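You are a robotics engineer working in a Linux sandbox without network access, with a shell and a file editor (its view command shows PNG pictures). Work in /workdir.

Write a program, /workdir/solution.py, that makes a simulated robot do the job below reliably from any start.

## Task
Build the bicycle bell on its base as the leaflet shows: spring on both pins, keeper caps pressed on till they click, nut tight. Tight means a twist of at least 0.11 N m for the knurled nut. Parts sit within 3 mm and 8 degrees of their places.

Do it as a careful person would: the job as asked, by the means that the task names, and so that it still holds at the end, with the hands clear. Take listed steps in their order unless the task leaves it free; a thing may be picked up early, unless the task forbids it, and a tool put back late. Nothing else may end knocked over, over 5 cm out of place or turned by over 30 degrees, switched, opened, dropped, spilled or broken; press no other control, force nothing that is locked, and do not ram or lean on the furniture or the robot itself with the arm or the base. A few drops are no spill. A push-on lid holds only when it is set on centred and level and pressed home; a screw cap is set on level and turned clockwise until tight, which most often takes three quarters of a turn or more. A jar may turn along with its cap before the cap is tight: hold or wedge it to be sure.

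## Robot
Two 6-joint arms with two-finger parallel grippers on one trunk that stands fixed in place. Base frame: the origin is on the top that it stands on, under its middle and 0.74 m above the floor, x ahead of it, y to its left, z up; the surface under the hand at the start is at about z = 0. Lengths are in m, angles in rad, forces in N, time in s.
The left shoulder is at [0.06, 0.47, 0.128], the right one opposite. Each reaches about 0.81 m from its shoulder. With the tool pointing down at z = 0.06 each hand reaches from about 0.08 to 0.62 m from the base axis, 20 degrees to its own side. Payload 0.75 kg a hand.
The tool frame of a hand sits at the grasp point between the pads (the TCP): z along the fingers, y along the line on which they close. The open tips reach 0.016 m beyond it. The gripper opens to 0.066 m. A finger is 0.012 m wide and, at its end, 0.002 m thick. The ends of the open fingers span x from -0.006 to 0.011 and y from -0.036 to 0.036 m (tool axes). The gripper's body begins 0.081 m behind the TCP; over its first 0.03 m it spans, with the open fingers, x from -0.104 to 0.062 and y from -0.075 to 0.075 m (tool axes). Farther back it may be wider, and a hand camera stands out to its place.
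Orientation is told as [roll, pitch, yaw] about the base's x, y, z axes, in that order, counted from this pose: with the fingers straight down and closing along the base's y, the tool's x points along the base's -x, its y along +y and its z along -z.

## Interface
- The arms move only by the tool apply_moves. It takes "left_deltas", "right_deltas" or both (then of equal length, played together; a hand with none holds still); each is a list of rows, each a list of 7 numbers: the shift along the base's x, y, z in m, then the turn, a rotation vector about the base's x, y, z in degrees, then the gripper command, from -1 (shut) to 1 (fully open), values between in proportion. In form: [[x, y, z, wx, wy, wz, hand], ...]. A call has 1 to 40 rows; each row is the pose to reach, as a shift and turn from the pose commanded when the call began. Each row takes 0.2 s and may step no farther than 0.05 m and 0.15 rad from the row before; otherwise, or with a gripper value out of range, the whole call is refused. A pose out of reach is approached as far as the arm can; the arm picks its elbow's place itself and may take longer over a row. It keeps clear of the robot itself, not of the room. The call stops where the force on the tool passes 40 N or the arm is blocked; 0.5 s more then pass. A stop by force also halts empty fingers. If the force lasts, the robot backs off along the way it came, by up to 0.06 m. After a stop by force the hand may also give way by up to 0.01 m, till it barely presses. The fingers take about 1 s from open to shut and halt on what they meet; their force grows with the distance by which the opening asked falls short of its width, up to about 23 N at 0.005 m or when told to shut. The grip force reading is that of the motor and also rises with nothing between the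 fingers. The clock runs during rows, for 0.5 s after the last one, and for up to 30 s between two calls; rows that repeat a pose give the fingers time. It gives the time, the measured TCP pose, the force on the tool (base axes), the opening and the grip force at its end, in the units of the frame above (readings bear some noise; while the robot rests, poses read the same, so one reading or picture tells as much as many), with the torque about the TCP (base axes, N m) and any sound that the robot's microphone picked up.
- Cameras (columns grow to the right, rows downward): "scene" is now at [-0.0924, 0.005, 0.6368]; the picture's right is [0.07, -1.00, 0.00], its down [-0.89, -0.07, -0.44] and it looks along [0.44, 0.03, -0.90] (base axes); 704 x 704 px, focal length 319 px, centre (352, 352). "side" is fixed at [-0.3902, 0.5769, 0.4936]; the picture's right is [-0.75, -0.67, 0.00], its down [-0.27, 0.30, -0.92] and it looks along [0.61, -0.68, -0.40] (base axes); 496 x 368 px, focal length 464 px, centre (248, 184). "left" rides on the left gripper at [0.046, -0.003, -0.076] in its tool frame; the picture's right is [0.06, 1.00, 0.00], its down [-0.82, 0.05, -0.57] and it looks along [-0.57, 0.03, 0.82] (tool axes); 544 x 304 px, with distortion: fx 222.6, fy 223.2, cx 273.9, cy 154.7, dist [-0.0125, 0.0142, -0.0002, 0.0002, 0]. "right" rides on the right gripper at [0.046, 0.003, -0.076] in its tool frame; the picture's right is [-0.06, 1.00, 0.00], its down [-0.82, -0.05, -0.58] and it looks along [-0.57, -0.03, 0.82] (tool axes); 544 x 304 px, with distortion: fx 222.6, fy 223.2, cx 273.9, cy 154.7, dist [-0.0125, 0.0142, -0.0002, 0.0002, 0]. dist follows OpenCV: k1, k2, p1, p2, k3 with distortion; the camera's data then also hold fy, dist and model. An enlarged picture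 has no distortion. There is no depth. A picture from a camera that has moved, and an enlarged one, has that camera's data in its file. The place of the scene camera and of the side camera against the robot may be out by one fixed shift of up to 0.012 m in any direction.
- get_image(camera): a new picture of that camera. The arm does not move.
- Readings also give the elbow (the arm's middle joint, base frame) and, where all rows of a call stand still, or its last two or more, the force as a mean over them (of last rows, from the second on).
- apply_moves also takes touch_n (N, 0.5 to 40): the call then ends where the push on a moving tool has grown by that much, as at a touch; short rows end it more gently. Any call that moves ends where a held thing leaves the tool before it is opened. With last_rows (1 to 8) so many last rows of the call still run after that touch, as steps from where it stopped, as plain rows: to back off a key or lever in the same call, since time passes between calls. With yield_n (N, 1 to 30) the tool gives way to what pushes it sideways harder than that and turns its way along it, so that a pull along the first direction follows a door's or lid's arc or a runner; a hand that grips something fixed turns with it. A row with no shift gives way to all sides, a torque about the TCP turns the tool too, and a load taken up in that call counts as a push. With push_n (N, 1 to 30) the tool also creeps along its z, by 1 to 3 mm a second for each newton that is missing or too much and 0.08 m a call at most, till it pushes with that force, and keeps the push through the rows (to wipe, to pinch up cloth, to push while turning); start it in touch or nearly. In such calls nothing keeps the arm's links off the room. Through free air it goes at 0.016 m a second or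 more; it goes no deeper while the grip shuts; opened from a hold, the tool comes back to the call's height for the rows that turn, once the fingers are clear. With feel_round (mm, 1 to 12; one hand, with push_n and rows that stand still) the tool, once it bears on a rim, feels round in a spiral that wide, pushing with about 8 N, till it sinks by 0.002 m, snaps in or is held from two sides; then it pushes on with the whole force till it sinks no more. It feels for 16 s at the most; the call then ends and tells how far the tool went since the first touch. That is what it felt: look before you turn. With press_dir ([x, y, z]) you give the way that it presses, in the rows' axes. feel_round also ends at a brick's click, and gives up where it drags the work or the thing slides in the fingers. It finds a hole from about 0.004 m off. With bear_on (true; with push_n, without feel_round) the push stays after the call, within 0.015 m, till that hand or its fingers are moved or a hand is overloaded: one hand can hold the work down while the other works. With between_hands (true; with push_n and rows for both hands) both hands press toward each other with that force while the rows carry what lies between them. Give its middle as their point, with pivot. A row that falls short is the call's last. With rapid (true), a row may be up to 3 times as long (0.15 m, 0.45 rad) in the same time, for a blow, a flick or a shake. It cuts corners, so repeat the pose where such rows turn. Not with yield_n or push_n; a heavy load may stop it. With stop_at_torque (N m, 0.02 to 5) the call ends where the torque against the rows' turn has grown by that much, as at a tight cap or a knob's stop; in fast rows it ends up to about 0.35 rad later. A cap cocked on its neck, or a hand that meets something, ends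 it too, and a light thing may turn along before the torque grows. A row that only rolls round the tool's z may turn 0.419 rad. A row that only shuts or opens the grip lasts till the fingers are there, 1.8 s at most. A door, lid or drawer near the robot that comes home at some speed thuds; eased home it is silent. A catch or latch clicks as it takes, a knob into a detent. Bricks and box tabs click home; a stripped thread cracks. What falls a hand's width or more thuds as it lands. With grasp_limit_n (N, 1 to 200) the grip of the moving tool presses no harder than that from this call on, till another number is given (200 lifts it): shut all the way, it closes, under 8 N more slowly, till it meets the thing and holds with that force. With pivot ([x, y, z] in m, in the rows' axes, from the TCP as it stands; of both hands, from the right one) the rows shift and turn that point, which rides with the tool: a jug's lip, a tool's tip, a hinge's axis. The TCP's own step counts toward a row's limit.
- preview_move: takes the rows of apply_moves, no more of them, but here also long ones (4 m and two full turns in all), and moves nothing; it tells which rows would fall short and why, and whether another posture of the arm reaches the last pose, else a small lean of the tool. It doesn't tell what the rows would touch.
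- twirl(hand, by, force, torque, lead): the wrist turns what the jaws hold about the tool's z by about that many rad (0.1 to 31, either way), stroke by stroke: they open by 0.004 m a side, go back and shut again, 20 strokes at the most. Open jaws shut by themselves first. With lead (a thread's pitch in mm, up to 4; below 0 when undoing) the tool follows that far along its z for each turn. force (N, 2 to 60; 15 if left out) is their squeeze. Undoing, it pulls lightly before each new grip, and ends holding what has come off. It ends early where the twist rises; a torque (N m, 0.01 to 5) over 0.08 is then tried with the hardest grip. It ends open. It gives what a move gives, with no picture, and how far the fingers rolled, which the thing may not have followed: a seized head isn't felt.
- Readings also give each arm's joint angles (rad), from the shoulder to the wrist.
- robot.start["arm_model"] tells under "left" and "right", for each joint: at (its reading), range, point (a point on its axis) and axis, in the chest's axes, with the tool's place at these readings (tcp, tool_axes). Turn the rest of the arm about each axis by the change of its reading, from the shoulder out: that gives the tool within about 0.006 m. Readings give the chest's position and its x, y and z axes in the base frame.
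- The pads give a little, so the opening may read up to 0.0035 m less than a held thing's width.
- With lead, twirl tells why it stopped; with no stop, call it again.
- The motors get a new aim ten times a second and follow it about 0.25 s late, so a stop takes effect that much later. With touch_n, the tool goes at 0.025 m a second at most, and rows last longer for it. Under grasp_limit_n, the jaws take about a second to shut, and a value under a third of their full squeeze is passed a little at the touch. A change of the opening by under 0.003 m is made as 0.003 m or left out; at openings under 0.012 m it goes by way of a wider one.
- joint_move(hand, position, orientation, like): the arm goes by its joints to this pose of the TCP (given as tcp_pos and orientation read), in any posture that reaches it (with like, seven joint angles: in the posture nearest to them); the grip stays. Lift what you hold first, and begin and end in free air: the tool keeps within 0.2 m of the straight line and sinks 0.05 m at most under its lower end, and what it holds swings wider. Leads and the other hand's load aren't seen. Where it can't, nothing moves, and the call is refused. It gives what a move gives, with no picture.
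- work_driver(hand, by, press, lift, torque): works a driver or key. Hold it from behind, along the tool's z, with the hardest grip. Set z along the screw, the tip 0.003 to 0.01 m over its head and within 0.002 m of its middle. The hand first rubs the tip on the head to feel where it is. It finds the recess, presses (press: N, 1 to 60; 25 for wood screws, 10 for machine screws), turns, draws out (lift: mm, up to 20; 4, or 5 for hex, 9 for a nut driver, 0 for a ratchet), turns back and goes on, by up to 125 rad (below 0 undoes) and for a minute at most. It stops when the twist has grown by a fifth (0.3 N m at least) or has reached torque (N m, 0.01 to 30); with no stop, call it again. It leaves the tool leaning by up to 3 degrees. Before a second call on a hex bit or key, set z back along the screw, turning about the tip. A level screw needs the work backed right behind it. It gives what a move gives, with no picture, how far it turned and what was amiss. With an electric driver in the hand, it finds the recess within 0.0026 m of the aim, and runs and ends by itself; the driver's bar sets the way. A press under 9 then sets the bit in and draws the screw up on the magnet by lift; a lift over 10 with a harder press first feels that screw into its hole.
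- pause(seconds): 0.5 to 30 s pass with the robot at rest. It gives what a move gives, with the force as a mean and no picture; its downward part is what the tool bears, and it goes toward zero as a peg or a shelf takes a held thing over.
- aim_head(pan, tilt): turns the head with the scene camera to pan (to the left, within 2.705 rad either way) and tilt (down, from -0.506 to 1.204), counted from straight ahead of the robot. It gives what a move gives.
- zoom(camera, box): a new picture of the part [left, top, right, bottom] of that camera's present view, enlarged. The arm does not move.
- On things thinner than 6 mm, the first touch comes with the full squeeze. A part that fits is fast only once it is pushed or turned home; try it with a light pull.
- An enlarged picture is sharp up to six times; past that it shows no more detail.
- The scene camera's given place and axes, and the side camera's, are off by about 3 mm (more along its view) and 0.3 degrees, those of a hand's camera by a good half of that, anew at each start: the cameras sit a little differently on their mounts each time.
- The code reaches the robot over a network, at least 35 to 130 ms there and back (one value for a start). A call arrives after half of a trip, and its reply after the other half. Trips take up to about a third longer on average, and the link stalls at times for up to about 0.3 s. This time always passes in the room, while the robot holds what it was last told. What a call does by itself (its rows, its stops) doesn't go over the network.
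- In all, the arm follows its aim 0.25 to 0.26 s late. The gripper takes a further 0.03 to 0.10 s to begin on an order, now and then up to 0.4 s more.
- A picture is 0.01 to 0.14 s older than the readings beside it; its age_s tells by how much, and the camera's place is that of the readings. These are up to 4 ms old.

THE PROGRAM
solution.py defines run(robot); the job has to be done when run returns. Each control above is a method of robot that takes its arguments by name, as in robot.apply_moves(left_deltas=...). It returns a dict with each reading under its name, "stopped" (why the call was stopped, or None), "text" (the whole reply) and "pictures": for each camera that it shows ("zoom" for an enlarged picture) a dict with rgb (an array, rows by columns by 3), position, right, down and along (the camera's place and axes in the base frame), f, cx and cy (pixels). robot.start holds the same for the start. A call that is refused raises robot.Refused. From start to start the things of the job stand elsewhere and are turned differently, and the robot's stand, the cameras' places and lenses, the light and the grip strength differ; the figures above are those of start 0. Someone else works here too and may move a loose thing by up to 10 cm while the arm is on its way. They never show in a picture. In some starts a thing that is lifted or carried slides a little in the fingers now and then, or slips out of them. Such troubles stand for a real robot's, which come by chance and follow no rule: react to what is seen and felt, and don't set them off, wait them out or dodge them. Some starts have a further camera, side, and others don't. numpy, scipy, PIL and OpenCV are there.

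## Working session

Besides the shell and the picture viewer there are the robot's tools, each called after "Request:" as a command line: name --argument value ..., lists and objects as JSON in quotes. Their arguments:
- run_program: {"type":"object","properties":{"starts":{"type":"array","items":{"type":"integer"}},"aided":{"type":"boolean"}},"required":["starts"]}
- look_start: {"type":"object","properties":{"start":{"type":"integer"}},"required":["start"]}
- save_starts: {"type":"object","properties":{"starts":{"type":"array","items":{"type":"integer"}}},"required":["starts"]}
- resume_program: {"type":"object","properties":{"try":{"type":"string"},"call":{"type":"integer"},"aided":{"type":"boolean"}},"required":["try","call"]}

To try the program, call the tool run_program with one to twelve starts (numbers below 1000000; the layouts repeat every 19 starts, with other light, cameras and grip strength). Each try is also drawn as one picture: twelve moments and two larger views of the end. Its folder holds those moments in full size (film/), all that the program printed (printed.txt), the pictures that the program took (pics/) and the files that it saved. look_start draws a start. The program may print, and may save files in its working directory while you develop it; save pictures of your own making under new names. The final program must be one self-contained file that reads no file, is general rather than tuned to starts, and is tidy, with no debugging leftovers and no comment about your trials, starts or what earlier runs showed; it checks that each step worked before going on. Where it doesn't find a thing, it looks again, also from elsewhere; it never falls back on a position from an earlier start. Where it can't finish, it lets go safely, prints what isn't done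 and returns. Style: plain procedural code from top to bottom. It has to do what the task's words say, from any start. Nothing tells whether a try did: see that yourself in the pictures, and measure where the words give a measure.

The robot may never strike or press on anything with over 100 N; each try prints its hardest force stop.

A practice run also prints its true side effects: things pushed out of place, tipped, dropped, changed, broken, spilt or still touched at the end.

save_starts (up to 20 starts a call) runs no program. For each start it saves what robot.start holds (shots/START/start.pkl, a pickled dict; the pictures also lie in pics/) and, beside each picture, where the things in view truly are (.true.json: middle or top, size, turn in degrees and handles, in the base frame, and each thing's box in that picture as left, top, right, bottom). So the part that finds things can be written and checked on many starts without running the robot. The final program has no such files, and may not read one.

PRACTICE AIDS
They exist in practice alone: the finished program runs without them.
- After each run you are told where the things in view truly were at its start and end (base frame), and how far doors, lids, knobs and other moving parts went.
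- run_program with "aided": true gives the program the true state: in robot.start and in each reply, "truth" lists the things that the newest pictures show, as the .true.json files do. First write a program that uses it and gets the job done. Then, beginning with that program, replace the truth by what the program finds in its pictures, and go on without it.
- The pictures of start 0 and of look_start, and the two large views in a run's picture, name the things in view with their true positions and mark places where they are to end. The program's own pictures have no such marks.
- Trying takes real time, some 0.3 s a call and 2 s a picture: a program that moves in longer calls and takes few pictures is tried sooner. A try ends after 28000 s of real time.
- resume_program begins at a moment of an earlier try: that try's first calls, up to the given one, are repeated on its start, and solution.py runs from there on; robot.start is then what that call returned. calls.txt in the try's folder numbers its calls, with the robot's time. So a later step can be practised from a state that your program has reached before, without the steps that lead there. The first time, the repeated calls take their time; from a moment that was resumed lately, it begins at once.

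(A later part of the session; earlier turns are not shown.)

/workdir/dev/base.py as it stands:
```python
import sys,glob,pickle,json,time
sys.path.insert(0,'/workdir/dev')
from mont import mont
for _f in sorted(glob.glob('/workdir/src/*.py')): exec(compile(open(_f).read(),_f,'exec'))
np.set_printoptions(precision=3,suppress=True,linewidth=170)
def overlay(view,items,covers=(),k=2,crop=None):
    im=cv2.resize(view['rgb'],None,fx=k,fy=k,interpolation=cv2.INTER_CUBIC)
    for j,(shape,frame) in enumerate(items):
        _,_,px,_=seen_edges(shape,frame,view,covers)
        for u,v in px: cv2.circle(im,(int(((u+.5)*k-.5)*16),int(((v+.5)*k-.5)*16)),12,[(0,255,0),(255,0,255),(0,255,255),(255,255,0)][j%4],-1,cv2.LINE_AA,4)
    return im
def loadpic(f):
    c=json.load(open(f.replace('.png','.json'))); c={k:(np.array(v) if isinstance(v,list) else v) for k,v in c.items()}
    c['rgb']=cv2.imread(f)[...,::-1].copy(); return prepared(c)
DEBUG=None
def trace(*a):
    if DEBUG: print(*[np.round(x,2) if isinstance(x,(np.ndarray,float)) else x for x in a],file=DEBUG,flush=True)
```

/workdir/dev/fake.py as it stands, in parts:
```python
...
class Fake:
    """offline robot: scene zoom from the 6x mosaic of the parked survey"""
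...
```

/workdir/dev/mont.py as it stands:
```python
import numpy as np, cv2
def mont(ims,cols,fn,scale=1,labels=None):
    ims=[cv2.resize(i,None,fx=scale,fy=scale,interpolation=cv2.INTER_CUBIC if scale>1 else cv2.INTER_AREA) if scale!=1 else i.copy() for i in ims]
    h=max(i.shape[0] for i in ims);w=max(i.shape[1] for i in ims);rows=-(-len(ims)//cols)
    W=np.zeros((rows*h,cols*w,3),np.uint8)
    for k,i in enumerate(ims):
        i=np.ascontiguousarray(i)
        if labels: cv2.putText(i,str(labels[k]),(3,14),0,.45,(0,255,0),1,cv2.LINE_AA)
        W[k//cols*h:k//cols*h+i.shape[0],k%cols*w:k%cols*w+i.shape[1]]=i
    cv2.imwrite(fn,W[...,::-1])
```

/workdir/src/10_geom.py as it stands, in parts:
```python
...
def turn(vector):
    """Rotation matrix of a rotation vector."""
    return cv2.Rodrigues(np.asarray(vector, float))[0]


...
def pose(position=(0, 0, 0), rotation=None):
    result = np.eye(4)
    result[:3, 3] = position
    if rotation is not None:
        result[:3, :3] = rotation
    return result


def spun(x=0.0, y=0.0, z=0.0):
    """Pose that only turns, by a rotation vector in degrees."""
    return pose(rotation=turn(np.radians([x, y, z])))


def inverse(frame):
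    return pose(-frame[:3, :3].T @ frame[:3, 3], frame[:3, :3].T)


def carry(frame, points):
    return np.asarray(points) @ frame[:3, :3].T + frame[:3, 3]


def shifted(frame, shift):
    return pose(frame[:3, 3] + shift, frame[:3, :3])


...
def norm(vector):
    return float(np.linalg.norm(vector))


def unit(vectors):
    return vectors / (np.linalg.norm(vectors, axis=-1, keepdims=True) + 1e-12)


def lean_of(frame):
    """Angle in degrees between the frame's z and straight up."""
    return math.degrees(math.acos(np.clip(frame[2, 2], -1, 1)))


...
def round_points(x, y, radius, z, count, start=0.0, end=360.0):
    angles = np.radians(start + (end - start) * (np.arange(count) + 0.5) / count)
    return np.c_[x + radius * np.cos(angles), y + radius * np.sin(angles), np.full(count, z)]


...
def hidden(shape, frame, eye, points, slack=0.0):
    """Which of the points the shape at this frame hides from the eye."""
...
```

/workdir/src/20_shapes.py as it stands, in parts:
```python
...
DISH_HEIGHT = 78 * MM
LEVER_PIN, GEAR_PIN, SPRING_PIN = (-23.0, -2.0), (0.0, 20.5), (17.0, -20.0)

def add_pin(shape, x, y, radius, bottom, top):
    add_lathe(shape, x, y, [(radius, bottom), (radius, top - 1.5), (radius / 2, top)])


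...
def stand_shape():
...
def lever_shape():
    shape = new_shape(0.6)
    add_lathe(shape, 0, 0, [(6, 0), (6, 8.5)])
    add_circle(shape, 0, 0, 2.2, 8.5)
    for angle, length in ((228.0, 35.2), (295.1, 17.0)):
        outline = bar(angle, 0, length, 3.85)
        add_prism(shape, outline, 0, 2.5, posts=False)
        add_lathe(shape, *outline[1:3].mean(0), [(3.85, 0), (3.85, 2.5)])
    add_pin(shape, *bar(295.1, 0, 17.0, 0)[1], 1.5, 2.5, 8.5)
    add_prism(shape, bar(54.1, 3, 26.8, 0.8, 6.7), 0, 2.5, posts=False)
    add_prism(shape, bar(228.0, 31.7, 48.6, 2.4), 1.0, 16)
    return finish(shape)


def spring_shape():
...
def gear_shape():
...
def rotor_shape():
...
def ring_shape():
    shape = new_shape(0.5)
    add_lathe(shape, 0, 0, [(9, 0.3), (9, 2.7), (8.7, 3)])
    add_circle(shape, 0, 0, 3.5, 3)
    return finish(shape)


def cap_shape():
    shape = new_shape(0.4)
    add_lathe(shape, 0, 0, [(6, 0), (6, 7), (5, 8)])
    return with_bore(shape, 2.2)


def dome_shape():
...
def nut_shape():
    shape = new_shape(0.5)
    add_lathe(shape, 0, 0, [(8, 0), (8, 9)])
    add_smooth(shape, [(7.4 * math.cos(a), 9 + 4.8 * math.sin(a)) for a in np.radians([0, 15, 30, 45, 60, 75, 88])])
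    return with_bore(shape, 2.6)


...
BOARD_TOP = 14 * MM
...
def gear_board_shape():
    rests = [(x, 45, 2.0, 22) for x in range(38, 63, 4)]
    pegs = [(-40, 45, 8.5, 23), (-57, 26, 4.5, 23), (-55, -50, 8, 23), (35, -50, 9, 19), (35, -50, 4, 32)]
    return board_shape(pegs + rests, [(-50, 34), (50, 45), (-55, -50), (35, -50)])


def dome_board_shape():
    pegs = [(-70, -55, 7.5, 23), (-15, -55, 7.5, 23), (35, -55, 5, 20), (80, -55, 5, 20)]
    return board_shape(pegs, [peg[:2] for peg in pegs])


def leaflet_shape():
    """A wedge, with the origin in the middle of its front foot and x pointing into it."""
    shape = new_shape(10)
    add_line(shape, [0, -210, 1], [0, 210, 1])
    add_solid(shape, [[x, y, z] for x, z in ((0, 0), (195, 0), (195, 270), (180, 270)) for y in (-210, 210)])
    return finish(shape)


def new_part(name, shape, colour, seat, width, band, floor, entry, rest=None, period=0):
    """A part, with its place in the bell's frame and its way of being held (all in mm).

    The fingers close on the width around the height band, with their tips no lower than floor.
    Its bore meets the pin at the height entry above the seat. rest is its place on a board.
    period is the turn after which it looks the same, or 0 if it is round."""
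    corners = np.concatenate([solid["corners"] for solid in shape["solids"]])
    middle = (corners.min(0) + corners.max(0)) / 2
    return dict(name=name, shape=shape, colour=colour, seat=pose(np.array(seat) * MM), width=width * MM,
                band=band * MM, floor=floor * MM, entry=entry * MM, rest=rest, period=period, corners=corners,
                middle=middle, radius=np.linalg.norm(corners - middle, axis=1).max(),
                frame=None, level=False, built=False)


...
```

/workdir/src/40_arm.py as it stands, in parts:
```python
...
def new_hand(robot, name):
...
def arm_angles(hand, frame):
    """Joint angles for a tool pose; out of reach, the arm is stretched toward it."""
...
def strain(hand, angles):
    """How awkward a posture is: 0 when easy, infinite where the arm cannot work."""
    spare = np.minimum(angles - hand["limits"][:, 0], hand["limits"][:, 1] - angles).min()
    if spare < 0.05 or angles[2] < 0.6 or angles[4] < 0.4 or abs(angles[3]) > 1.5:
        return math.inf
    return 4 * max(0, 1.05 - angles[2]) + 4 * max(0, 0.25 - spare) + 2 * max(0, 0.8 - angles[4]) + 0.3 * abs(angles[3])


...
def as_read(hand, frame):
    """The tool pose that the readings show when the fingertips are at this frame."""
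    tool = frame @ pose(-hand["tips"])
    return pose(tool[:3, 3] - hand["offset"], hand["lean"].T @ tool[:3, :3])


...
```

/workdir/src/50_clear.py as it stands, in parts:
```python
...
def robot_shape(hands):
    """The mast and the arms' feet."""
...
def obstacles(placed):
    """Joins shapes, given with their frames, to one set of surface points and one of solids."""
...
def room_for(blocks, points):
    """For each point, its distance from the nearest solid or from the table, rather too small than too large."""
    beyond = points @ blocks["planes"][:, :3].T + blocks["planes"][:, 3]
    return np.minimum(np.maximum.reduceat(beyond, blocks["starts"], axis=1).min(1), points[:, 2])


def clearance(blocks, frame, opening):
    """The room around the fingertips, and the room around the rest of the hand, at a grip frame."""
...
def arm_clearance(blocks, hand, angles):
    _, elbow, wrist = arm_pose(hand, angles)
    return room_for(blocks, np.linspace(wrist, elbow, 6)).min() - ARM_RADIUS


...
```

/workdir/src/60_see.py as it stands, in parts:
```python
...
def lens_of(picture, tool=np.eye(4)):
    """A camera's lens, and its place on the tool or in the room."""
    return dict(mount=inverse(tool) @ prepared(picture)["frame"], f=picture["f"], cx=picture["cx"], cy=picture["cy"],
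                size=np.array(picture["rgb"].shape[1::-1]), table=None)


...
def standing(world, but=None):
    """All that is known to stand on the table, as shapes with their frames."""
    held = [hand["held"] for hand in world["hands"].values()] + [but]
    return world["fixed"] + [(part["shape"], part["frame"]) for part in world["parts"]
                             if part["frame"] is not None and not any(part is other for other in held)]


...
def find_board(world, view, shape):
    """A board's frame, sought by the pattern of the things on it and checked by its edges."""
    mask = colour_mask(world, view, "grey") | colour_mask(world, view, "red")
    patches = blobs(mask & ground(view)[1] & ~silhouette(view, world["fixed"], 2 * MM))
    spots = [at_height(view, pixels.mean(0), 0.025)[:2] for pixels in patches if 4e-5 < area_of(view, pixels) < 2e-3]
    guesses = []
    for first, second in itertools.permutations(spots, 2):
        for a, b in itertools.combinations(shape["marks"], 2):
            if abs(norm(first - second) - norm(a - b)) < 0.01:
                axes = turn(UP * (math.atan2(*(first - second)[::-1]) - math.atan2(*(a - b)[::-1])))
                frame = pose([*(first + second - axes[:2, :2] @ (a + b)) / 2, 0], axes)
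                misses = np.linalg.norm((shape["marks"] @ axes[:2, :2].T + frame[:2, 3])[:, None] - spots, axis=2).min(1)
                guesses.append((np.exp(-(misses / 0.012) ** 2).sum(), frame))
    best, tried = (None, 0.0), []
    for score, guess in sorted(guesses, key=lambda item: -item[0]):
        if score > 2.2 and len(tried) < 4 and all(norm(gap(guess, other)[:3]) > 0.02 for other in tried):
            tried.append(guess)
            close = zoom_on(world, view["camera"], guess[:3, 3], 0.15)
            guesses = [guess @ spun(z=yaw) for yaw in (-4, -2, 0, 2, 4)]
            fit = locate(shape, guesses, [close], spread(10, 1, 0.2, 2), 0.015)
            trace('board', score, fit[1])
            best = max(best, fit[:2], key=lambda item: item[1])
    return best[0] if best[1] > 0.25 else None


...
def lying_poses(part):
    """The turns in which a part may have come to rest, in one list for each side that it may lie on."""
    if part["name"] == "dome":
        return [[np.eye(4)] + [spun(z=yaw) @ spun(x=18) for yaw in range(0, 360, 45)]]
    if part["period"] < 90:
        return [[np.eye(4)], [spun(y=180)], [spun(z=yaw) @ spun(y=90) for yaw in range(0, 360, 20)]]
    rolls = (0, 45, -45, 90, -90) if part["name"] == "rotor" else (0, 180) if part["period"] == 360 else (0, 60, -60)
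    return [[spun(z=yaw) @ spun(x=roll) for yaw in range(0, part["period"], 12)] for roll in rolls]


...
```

```bash
cd /workdir; python - <<'E'
s=open('src/60_see.py').read()
s=s.replace('''            trace('board', score, fit[1])
            best = max(best, fit[:2], key=lambda item: item[1])
''','''            trace('board', score, fit[1])
            best = max(best, (fit[0], fit[1] * score / 4), key=lambda item: item[1])
''').replace("return best[0] if best[1] > 0.25 else None","return best[0] if best[1] > 0.2 else None")
open('src/60_see.py','w').write(s)
s=open('src/20_shapes.py').read()
old=s[s.index('def new_part'):]
new='''def new_part(kind, shape, colour, width, band, floor, entry, period=0.0, **more):
    """A part and its way of being held (all in mm).

    The fingers close on the width around the height band, with their tips no lower than floor.
    Its bore meets the pin at the height entry above its seat. It looks the same after a turn by period,
    which is 0 if it is round. Its seat lies on its host, or else in the dish; rest is its place on a board."""
    corners = np.concatenate([solid["corners"] for solid in shape["solids"]])
    middle = (corners.min(0) + corners.max(0)) / 2
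    return {"kind": kind, "name": kind, "shape": shape, "colour": colour, "width": width * MM, "band": band * MM,
            "floor": floor * MM, "entry": entry * MM, "period": period, "corners": corners, "middle": middle,
            "radius": np.linalg.norm(corners - middle, axis=1).max(),
            "host": None, "rest": None, "frame": None, "built": False, **more}


def parts_in_order():
    """The parts in the order of the leaflet."""
    lever = new_part("lever", lever_shape(), "red", 12, 6.3, 3.4, 9.2, 360, seat=(*LEVER_PIN, 0), rest=(0, -40, 45, 23))
    spring = new_part("spring", spring_shape(), "grey", 5.6, 0, -2.3, 5.6, 180, host=lever, rest=(0, 50, 45, 25))
    gear = new_part("gear", gear_shape(), "grey", 25.5, 6.3, 3.6, 9.2, 360 / 22, seat=(*GEAR_PIN, 0), rest=(0, -55, -50, 23))
    rotor = new_part("rotor", rotor_shape(), "blue", 14, 21, 15.5, 52, 180, seat=(0, 0, 0))
    rings = [new_part("ring", ring_shape(), "grey", 18, 1.5, -1.5, 9.5, name=name + " ring", host=rotor,
                      seat=(x, 0, 13.5), rest=(1, peg, -55, 23)) for name, x, peg in (("first", -21, -70), ("second", 21, -15))]
    caps = [new_part("cap", cap_shape(), "grey", 12, 4.5, 1.5, 5.5, name=name + " cap", host=rotor,
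                     seat=(x, 0, 17.5), rest=(1, peg, -55, 20)) for name, x, peg in (("first", -21, 35), ("second", 21, 80))]
    dome = new_part("dome", dome_shape(), "gold", 24, 30.5, 27, 19, seat=(0, 0, 8))
    nut = new_part("nut", nut_shape(), "grey", 16, 5, 1.5, 9, host=dome, seat=(0, 0, 35))
    return [lever, spring, gear, rotor, *rings, *caps, dome, nut]
'''
s=s.replace(old,new).replace('LEVER_PIN, GEAR_PIN, SPRING_PIN = (-23.0, -2.0), (0.0, 20.5), (17.0, -20.0)','POST_HEIGHT = 52 * MM\nLEVER_PIN, GEAR_PIN, SPRING_PIN = (-23.0, -2.0), (0.0, 20.5), (17.0, -20.0)\nPIN_ON_LEVER = (7.2, -15.4)')
s=s.replace("add_pin(shape, *bar(295.1, 0, 17.0, 0)[1], 1.5, 2.5, 8.5)","add_pin(shape, *PIN_ON_LEVER, 1.5, 2.5, 8.5)")
open('src/20_shapes.py','w').write(s)
s=open('src/60_see.py').read().replace('part["name"] == "dome"','part["kind"] == "dome"').replace('part["name"] == "rotor"','part["kind"] == "rotor"'); open('src/60_see.py','w').write(s)
E
cat > src/70_plan.py <<'E'

# ---------------------------------------------------------------- choosing hands and grips

HOVER = 0.035
TILTS = (0, 12, -12, 24, -24, 36, -36, 48, -48)


def seat_of(world, part):
    """The frame in which a part is to end."""
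    if part["kind"] == "spring":
        first = carry(part["host"]["frame"], np.array([*PIN_ON_LEVER, 3.1]) * MM)
        second = carry(world["bell"], np.array([*SPRING_PIN, 3.1]) * MM)
        return pose([*(first + second)[:2] / 2, second[2]], turn(UP * math.atan2(*(second - first)[1::-1])))
    return (part["host"]["frame"] if part["host"] else world["bell"]) @ pose(np.array(part["seat"]) * MM)


def hover_over(world, part):
    """How far above its seat a part is brought first: well over the post."""
    return max(part["entry"] + 0.025, DISH_HEIGHT + POST_HEIGHT + 0.015 - seat_of(world, part)[2, 3])


def wide_opening(part):
    return part["width"] + 0.010


def release_opening(part):
    return max(part["width"] + 0.005, 0.0125)


def grip_on(part, yaw, tilt, roll=0.0, along=0.0, shallow=0.0):
    """A grip frame in the part's frame. A tilted hand holds with the lower corners of its fingertips."""
    sine, cosine = abs(math.sin(math.radians(tilt))), abs(math.cos(math.radians(tilt)))
    aside = 2.5 * MM * np.clip(math.sin(math.radians(2 * tilt)) / 0.75, -1, 1)
    deepest = part["band"] - part["floor"] - shallow
    depth = np.clip((deepest - (4.92 * MM - abs(aside)) * sine) / max(cosine, 0.1), min(deepest, 1.2 * MM), deepest)
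    return pose([along, 0, part["band"]]) @ spun(z=yaw) @ spun(x=roll) @ spun(y=tilt) @ pose(rotation=DOWN) @ pose([aside, 0, depth])


def grips_for(part, tilts=TILTS):
    """The ways of holding a part, each with its cost, its yaw and its tilt."""
    if part["kind"] == "spring":
        styles = [(0, roll, along, 0) for roll in (0, 10, -10, 17, -17, 24, -24) for along in (0, 5 * MM, -5 * MM)]
    else:
        styles = [(yaw, 0, 0, shallow) for yaw in np.arange(0, max(1, part["period"] - 2), 15)
                  for shallow in ((0, 2.2 * MM) if part["kind"] == "ring" else (0,))]
    return [((tilt / 35) ** 2 + (roll / 30) ** 2 + 60 * abs(along) + 300 * shallow, yaw, tilt,
             grip_on(part, yaw, tilt, roll, along, shallow)) for tilt in tilts for yaw, roll, along, shallow in styles]


def alike_turns(part):
    return [spun(z=yaw) for yaw in np.arange(0, 359, part["period"] or 15)]


def reach_cost(hand, frame, rise):
    """The strain of working at a frame that is approached from so far above."""
    top = arm_angles(hand, as_read(hand, shifted(frame, rise * UP)))
    return strain(hand, arm_angles(hand, as_read(hand, frame))) if top[2] > 0.5 and top[4] > 0.3 else math.inf


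def room_cost(blocks, hand, frame, opening, back, distance):
    """The cost of the tightest place on the way to a frame."""
    cost = 0.0
    for step in (3 * MM, 0.4 * distance, distance):
        tips, body = clearance(blocks, shifted(frame, step * back), opening)
        if tips < 1.6 * MM or body < 4 * MM:
            return math.inf
        cost = max(cost, 400 * max(0, 4 * MM - tips) + 50 * max(0, 0.025 - body))
    return cost if arm_clearance(blocks, hand, arm_angles(hand, as_read(hand, frame))) > 0 else math.inf


def approach(world, blocks, hand, frame, opening, slanted):
    """The cost and the way of coming to a frame on the table: from above, or else along the fingers."""
    if clearance(blocks, frame, opening)[0] > 0.1 * MM:
        ways = [(0.0, UP, HOVER), (0.5, -frame[:3, 2], 2 * HOVER)]
        for extra, back, distance in ways[:2 if slanted else 1]:
            eyes = [carry(shifted(frame, step * back) @ pose(-hand["tips"]), world["lenses"][hand["name"]]["mount"][:3, 3])
                    for step in (0.01, distance)]
            cost = room_cost(blocks, hand, frame, opening, back, distance)
            if cost < math.inf and not any(hidden(world["stand"], world["bell"], eye, frame[None, :3, 3], 4 * MM)[0] for eye in eyes):
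                return cost + extra, back, distance
    return math.inf, None, None


def cheapest(options, finish_cost, bound=math.inf):
    """The best of (cost, choice) options once finish_cost(choice) has added the rest of each cost."""
    best = bound, None
    for cost, choice in sorted(options, key=lambda item: item[0]):
        if cost >= best[0]:
            break
        rest, result = finish_cost(choice)
        if cost + rest < best[0]:
            best = cost + rest, result
    return best if best[1] is not None else (math.inf, None)


def plan_pick(world, blocks, hand, part, grip, bound=math.inf):
    def finish_cost(turned):
        frame = part["frame"] @ turned @ grip
        if clearance(obstacles([(part["shape"], part["frame"])]), frame, part["width"] + 2 * MM)[0] < 0:
            return math.inf, None
        cost, back, distance = approach(world, blocks, hand, frame, wide_opening(part), not part["rest"])
        return cost, dict(hand=hand, grip=turned @ grip, turned=turned, back=back, distance=distance)

    frames = [(turned, part["frame"] @ turned @ grip) for turned in alike_turns(part)]
    return cheapest([(reach_cost(hand, frame, HOVER), turned) for turned, frame in frames if frame[2, 2] < -0.55],
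                    finish_cost, bound)


def plan_seat(world, blocks, hand, part, grip, bound=math.inf):
    """The cost of seating a part that is held by this grip, and the turn in which to do it."""
    seat, rise, options = seat_of(world, part), hover_over(world, part), []
    for turned in alike_turns(part):
        frame = shifted(seat @ turned @ grip, part["entry"] * UP)
        sideways = abs(frame[:3, 1] @ world["bell"][:3, 0])
        options.append((reach_cost(hand, frame, rise - part["entry"]) + (3 * (1 - sideways) if part["kind"] == "dome" else 0), turned))
    return cheapest(options, lambda turned: (room_cost(blocks, hand, seat @ turned @ grip, release_opening(part), UP, rise), turned), bound)


def plan_direct(world, part):
    """The best hand and grip for taking a part from where it lies straight to its seat."""
    around, others = obstacles(standing(world)), obstacles(standing(world, part))

    def finish_cost(choice):
        hand, grip = choice
        seat_cost, turned = plan_seat(world, others, hand, part, grip)
        pick_cost, plan = plan_pick(world, around, hand, part, grip) if seat_cost < math.inf else (math.inf, None)
        return seat_cost + pick_cost, plan and dict(plan, seat_turn=turned @ inverse(plan["turned"]))

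    grips = grips_for(part, (0,) if part["kind"] == "nut" else TILTS)
    return cheapest([(cost, (hand, grip)) for hand in world["hands"].values() for cost, _, _, grip in grips], finish_cost, 9)


def free_spots(world, blocks, part):
    """Level places with room for a part, those first that both hands reach."""
    grid = np.array([[x, y, z] for x in np.arange(0.08, 0.46, 0.02) for y in np.arange(-0.3, 0.31, 0.02) for z in (0, BOARD_TOP)])
    ring = round_points(0, 0, part["radius"] + 0.012, 0, 12)
    spots = []
    for spot in grid:
        solid_below = spot[2] == 0 or room_for(blocks, spot + ring - 3 * MM * UP).max() < 0
        if solid_below and room_for(blocks, spot + np.r_[ring, 0.5 * ring] + 4 * MM * UP).min() > 2 * MM:
            far = max(norm((spot - hand["shoulder"])[:2]) for hand in world["hands"].values())
            room = room_for(blocks, spot + np.array([[0, 0, 0.07], [0, 0, 0.11]])).min()
            spots.append((20 * max(0, far - 0.53) + 15 * max(0, 0.07 - room) + 5 * max(0, 0.11 - norm((spot - world["bell"][:3, 3])[:2])), spot))
    chosen = []
    for cost, spot in sorted(spots, key=lambda item: item[0]):
        if len(chosen) < 5 and all(norm(spot - other) > 0.05 for _, other in chosen):
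            chosen.append((cost, spot))
    return chosen


def plan_relay(world, part):
    """The best way of setting a part down elsewhere: upright, or on its side if it lies upside down."""
    around, others = obstacles(standing(world)), obstacles(standing(world, part))
    spots, lean = free_spots(world, others, part), lean_of(part["frame"])
    tilts = (128, -128, 140, -140) if lean > 135 else TILTS + (60, -60, 72, -72)

    def finish_cost(choice):
        hand, yaw, tilt, grip = choice
        pick_cost, plan = plan_pick(world, around, hand, part, grip)
        if plan is None:
            return math.inf, None
        options = []
        for (spot_cost, spot), heading, rest in itertools.product(spots, range(0, 360, 20), (0, 10, 20)):
            ending = -math.copysign(rest + (90 if lean > 135 else 0), tilt)
            turned = spun(z=heading) @ spun(y=ending) @ spun(z=-yaw)
            corners = carry(turned, part["corners"] - part["middle"])
            place = pose(spot - corners[:, 2].min() * UP) @ turned @ pose(-part["middle"])
            options.append((spot_cost + rest / 12 + reach_cost(hand, place @ grip, HOVER), place))
        place_cost, place = cheapest(options, lambda place: (approach(world, others, hand, place @ grip, wide_opening(part), False)[0], place))
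        return pick_cost + place_cost, place is not None and dict(plan, place=place @ inverse(plan["turned"])) or None

    options = [(0.3 * cost, (hand, yaw, tilt, grip)) for hand in world["hands"].values() for cost, yaw, tilt, grip in grips_for(part, tilts)]
    return cheapest(options, finish_cost)
E
cat > dev/plan.py <<'E'
exec(open('/workdir/dev/base.py').read())
from fake import Fake
def offline(n):
    r=Fake(n); H={k:new_hand(r,k) for k in('left','right')}; D=pickle.load(open(f'/workdir/dev/w{n}.pkl','rb')); st=pickle.load(open(f'/workdir/shots/{n}/start.pkl','rb'))
    w=dict(robot=r,hands=H,lenses={k:lens_of(st['pictures'][k],new_hand(type('R',(),dict(start=st)),k)['read']) for k in H},fixed=[(robot_shape(H.values()),np.eye(4))],parts=parts_in_order(),stand=stand_shape(),bell=D['S'])
    w['fixed']+=[(w['stand'],D['S']),(gear_board_shape(),D['B'][0]),(dome_board_shape(),D['B'][1])]+([(leaflet_shape(),D['L'])] if D['L'] is not None else [])
    T={t['name'].split()[-1]:t for t in r.truth}
    for p,F in zip(w['parts'],D['P']):
        t=T[p['kind']]
        if F is None or (p['kind']=='nut' and t['tilt']==0): F=pose([*(t['centre'][:2]+D['B'][0][:2,3]-[u for u in r.truth if u['name']=='gear board'][0]['centre'][:2]),t['foot_top_z'][0]])@spun(z=t['yaw'])
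        if not p['rest']: F[2,3]+=t['foot_top_z'][0]-carry(F,p['corners'])[:,2].min()
        p['frame']=F
    return w
if __name__=='__main__':
  for n in eval(sys.argv[1]):
    w=offline(n); t0=time.time(); s='%d:'%n
    for p in w['parts']:
        for k in range(4):
            c,pl=plan_direct(w,p)
            def desc(pl): 
                G=pl['grip']; return '%s%s%.0f%s'%(p['kind'][:2],pl['hand']['name'][0].upper(),np.degrees(math.atan2(G[2,0],-G[2,2])),('r%.0f'%np.degrees(math.asin(G[2,1])) if abs(G[2,1])>.01 else '')+('s' if pl['back'][2]<.999 else ''))
            if pl: s+=' %s(%.1f)'%(desc(pl),c); break
            c,pl=plan_relay(w,p)
            if not pl: s+=' %s-FAIL'%p['kind']; break
            s+=' [%s(%.1f)>%s]'%(desc(pl),c,np.round(pl['place'][:3,3]*100).astype(int)); F=pl['place']
            z=F[:3,2]; z2=UP if z[2]>.7 else unit(z*[1,1,0]); F=pose(F[:3,3],turn(unit(np.cross(z,z2))*math.acos(min(1,z@z2)))@F[:3,:3]); F[2,3]+=carry(pl['place'],p['corners'])[:,2].min()-carry(F,p['corners'])[:,2].min(); p['frame']=F
        p['frame']=seat_of(w,p)
    print(s,'%.0fs'%(time.time()-t0),flush=True)
E
(OMP_NUM_THREADS=1 timeout 550 python dev/plan.py "range(0,10)" > /tmp/a.txt 2>&1 & OMP_NUM_THREADS=1 timeout 550 python dev/plan.py "range(10,19)" > /tmp/b.txt 2>&1; wait); cat /tmp/a.txt /tmp/b.txt | sed 's/  */ /g'
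```

```text
0: leL0(0.1) spL36(3.0) geL0(0.2) roL12(0.2) riL-24(1.1) riR12(0.6) caR24(1.1) caR-12(0.8) doL0(0.0) [nuR0(0.4)>[16 -6 0]] nuL0(0.0) 5s
1: leL0(0.1) spL0r17(1.5) geL0(0.2) rotor-FAIL riR-24(1.2) riR12(0.6) caR24(1.2) caR12(0.7) doL24(0.8) [nuR12(0.2)>[16 0 0]] nuL0(0.0) 7s
2: leL0(0.1) spL0r-17(1.4) geL12(0.2) roL12(0.5) riL24(1.2) riR-24(1.1) caR36(1.8) caR24(1.1) doR36(1.6) nuL0(0.0) 5s
3: leL0(0.1) spL0r17(1.5) geL0(0.2) roL0(0.1) riR-12(0.6) riR0(0.3) caR-12(0.8) caR0(0.5) doR-12(0.7) [nuR12(1.1)>[32 0 0]] nuL0(0.0) 6s
4: leL24(1.4) spR-36r10(3.7) geR-24(1.1) roR0(0.0) riR0(0.3) riR0(0.3) caR0(0.5) caR0(0.5) doR0(0.1) [nuR128(6.4)>[27 2 2]] [nuR-48(2.4)>[28 2 1]] nuR0(0.0) 7s
5: leL0(0.1) spL24r10(2.2) geL0(0.2) roL0(1.0) riR-12(0.6) riR0(0.3) caR-12(0.7) caR0(0.5) doR24(0.7) [nuR12(1.3)>[10 -6 0]] nuL0(0.5) 8s
6: leL0(0.1) spL24r10(1.8) geL0(0.2) roL12(0.2) riR24(1.1) riR12(0.6) caR24(1.1) caR12(0.7) doL-24(0.7) nuL0(0.4) 5s
Traceback (most recent call last):
 File "/workdir/dev/plan.py", line 16, in <module>
 w=offline(n); t0=time.time(); s='%d:'%n
 File "/workdir/dev/plan.py", line 9, in offline
 t=T[p['kind']]
 ~^^^^^^^^^^^
KeyError: 'cap'
10: leL0(0.1) spL24r10(2.2) geL0(0.2) roL-12(0.2) riR-12(1.0) riR12(0.6) caR24(1.1) caR12(0.7) doR24(0.7) [nuR-24(0.3)>[12 -4 0]] nuL0(0.1) 6s
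11: leL0(0.1) spL24r10(2.2) geL12(0.2) roL12(0.2) riL-12(1.1) riR24(1.1) caR36(1.8) caR-24(1.2) doR36(1.7) [nuR0(0.0)>[14 0 0]] nuL0(0.0) 5s
12: leL0(0.1) spL-36r10(3.2) geL12(0.2) roR12(0.2) riR12(0.6) riR0(0.3) caR12(0.7) caR12(0.8) doR0(0.1) nut-FAIL 5s
13: leL0(0.1) spL24r10(1.7) geL0(0.2) roL0(0.0) riR-12(0.6) riR0(0.3) caR-12(0.8) caR0(0.5) doL-24(0.7) nuL0(0.9) 4s
14: leL12(0.4) [spL-12(0.6)>[12 -4 0]] [spL0(0.5)>[12 -4 0]] [spL0(0.5)>[12 -4 0]] [spL0(0.5)>[12 -4 0]] geL12(0.2) roR-12(0.2) riR12(0.6) riR0(0.3) caR12(0.8) caR0(0.5) doR-12(0.6) nuR0(0.8) 46s
15: leL0(0.1) spL0r-17(1.4) geL12(0.2) roL0(0.0) riL-24(1.1) riR24(1.1) caR36(1.8) caR24(1.1) doR36(1.6) nuL0(1.7) 4s
16: leL0(0.1) spL-12r17(1.7) geL0(0.2) roR0(0.0) riR0(0.3) riR0(0.3) caR0(0.5) caR0(0.5) doR0(0.0) nuR0(0.8) 4s
17: leL0(0.1) spL24r10(2.3) geL0(0.2) roL0(0.0) riL0(0.5) riL-12(0.9) caL-24(1.4) caR-24(1.2) doR36(1.8) nut-FAIL 5s
18: leL0(0.1) spL24r10(1.8) geL0(0.2) roL0(0.2) riR-12(0.6) riR0(0.3) caR-12(0.8) caR0(0.6) doR0(0.5) nuR0(0.6) 5s
```

```bash
cd /workdir; ls; ls src dev; wc -l src/*
```

```text
dev
pics
runs
shots
solution.py
src
start0
dev:
__pycache__
b1.pkl
b2.pkl
base.py
fake.py
jlog.py
mo.py
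mont.py
plan.py
pm.py
rec.py
surv.py
tri.py
w0.pkl
w1.pkl
w10.pkl
w11.pkl
w12.pkl
w13.pkl
w14.pkl
w15.pkl
w16.pkl
w17.pkl
w18.pkl
w2.pkl
w3.pkl
w4.pkl
w5.pkl
w6.pkl
w7.pkl
w8.pkl
w9.pkl

src:
00_head.py
10_geom.py
20_shapes.py
30_fit.py
40_arm.py
50_clear.py
60_see.py
70_plan.py
   10 src/00_head.py
  229 src/10_geom.py
  214 src/20_shapes.py
  170 src/30_fit.py
  154 src/40_arm.py
  110 src/50_clear.py
  237 src/60_see.py
  173 src/70_plan.py
 1297 total
```

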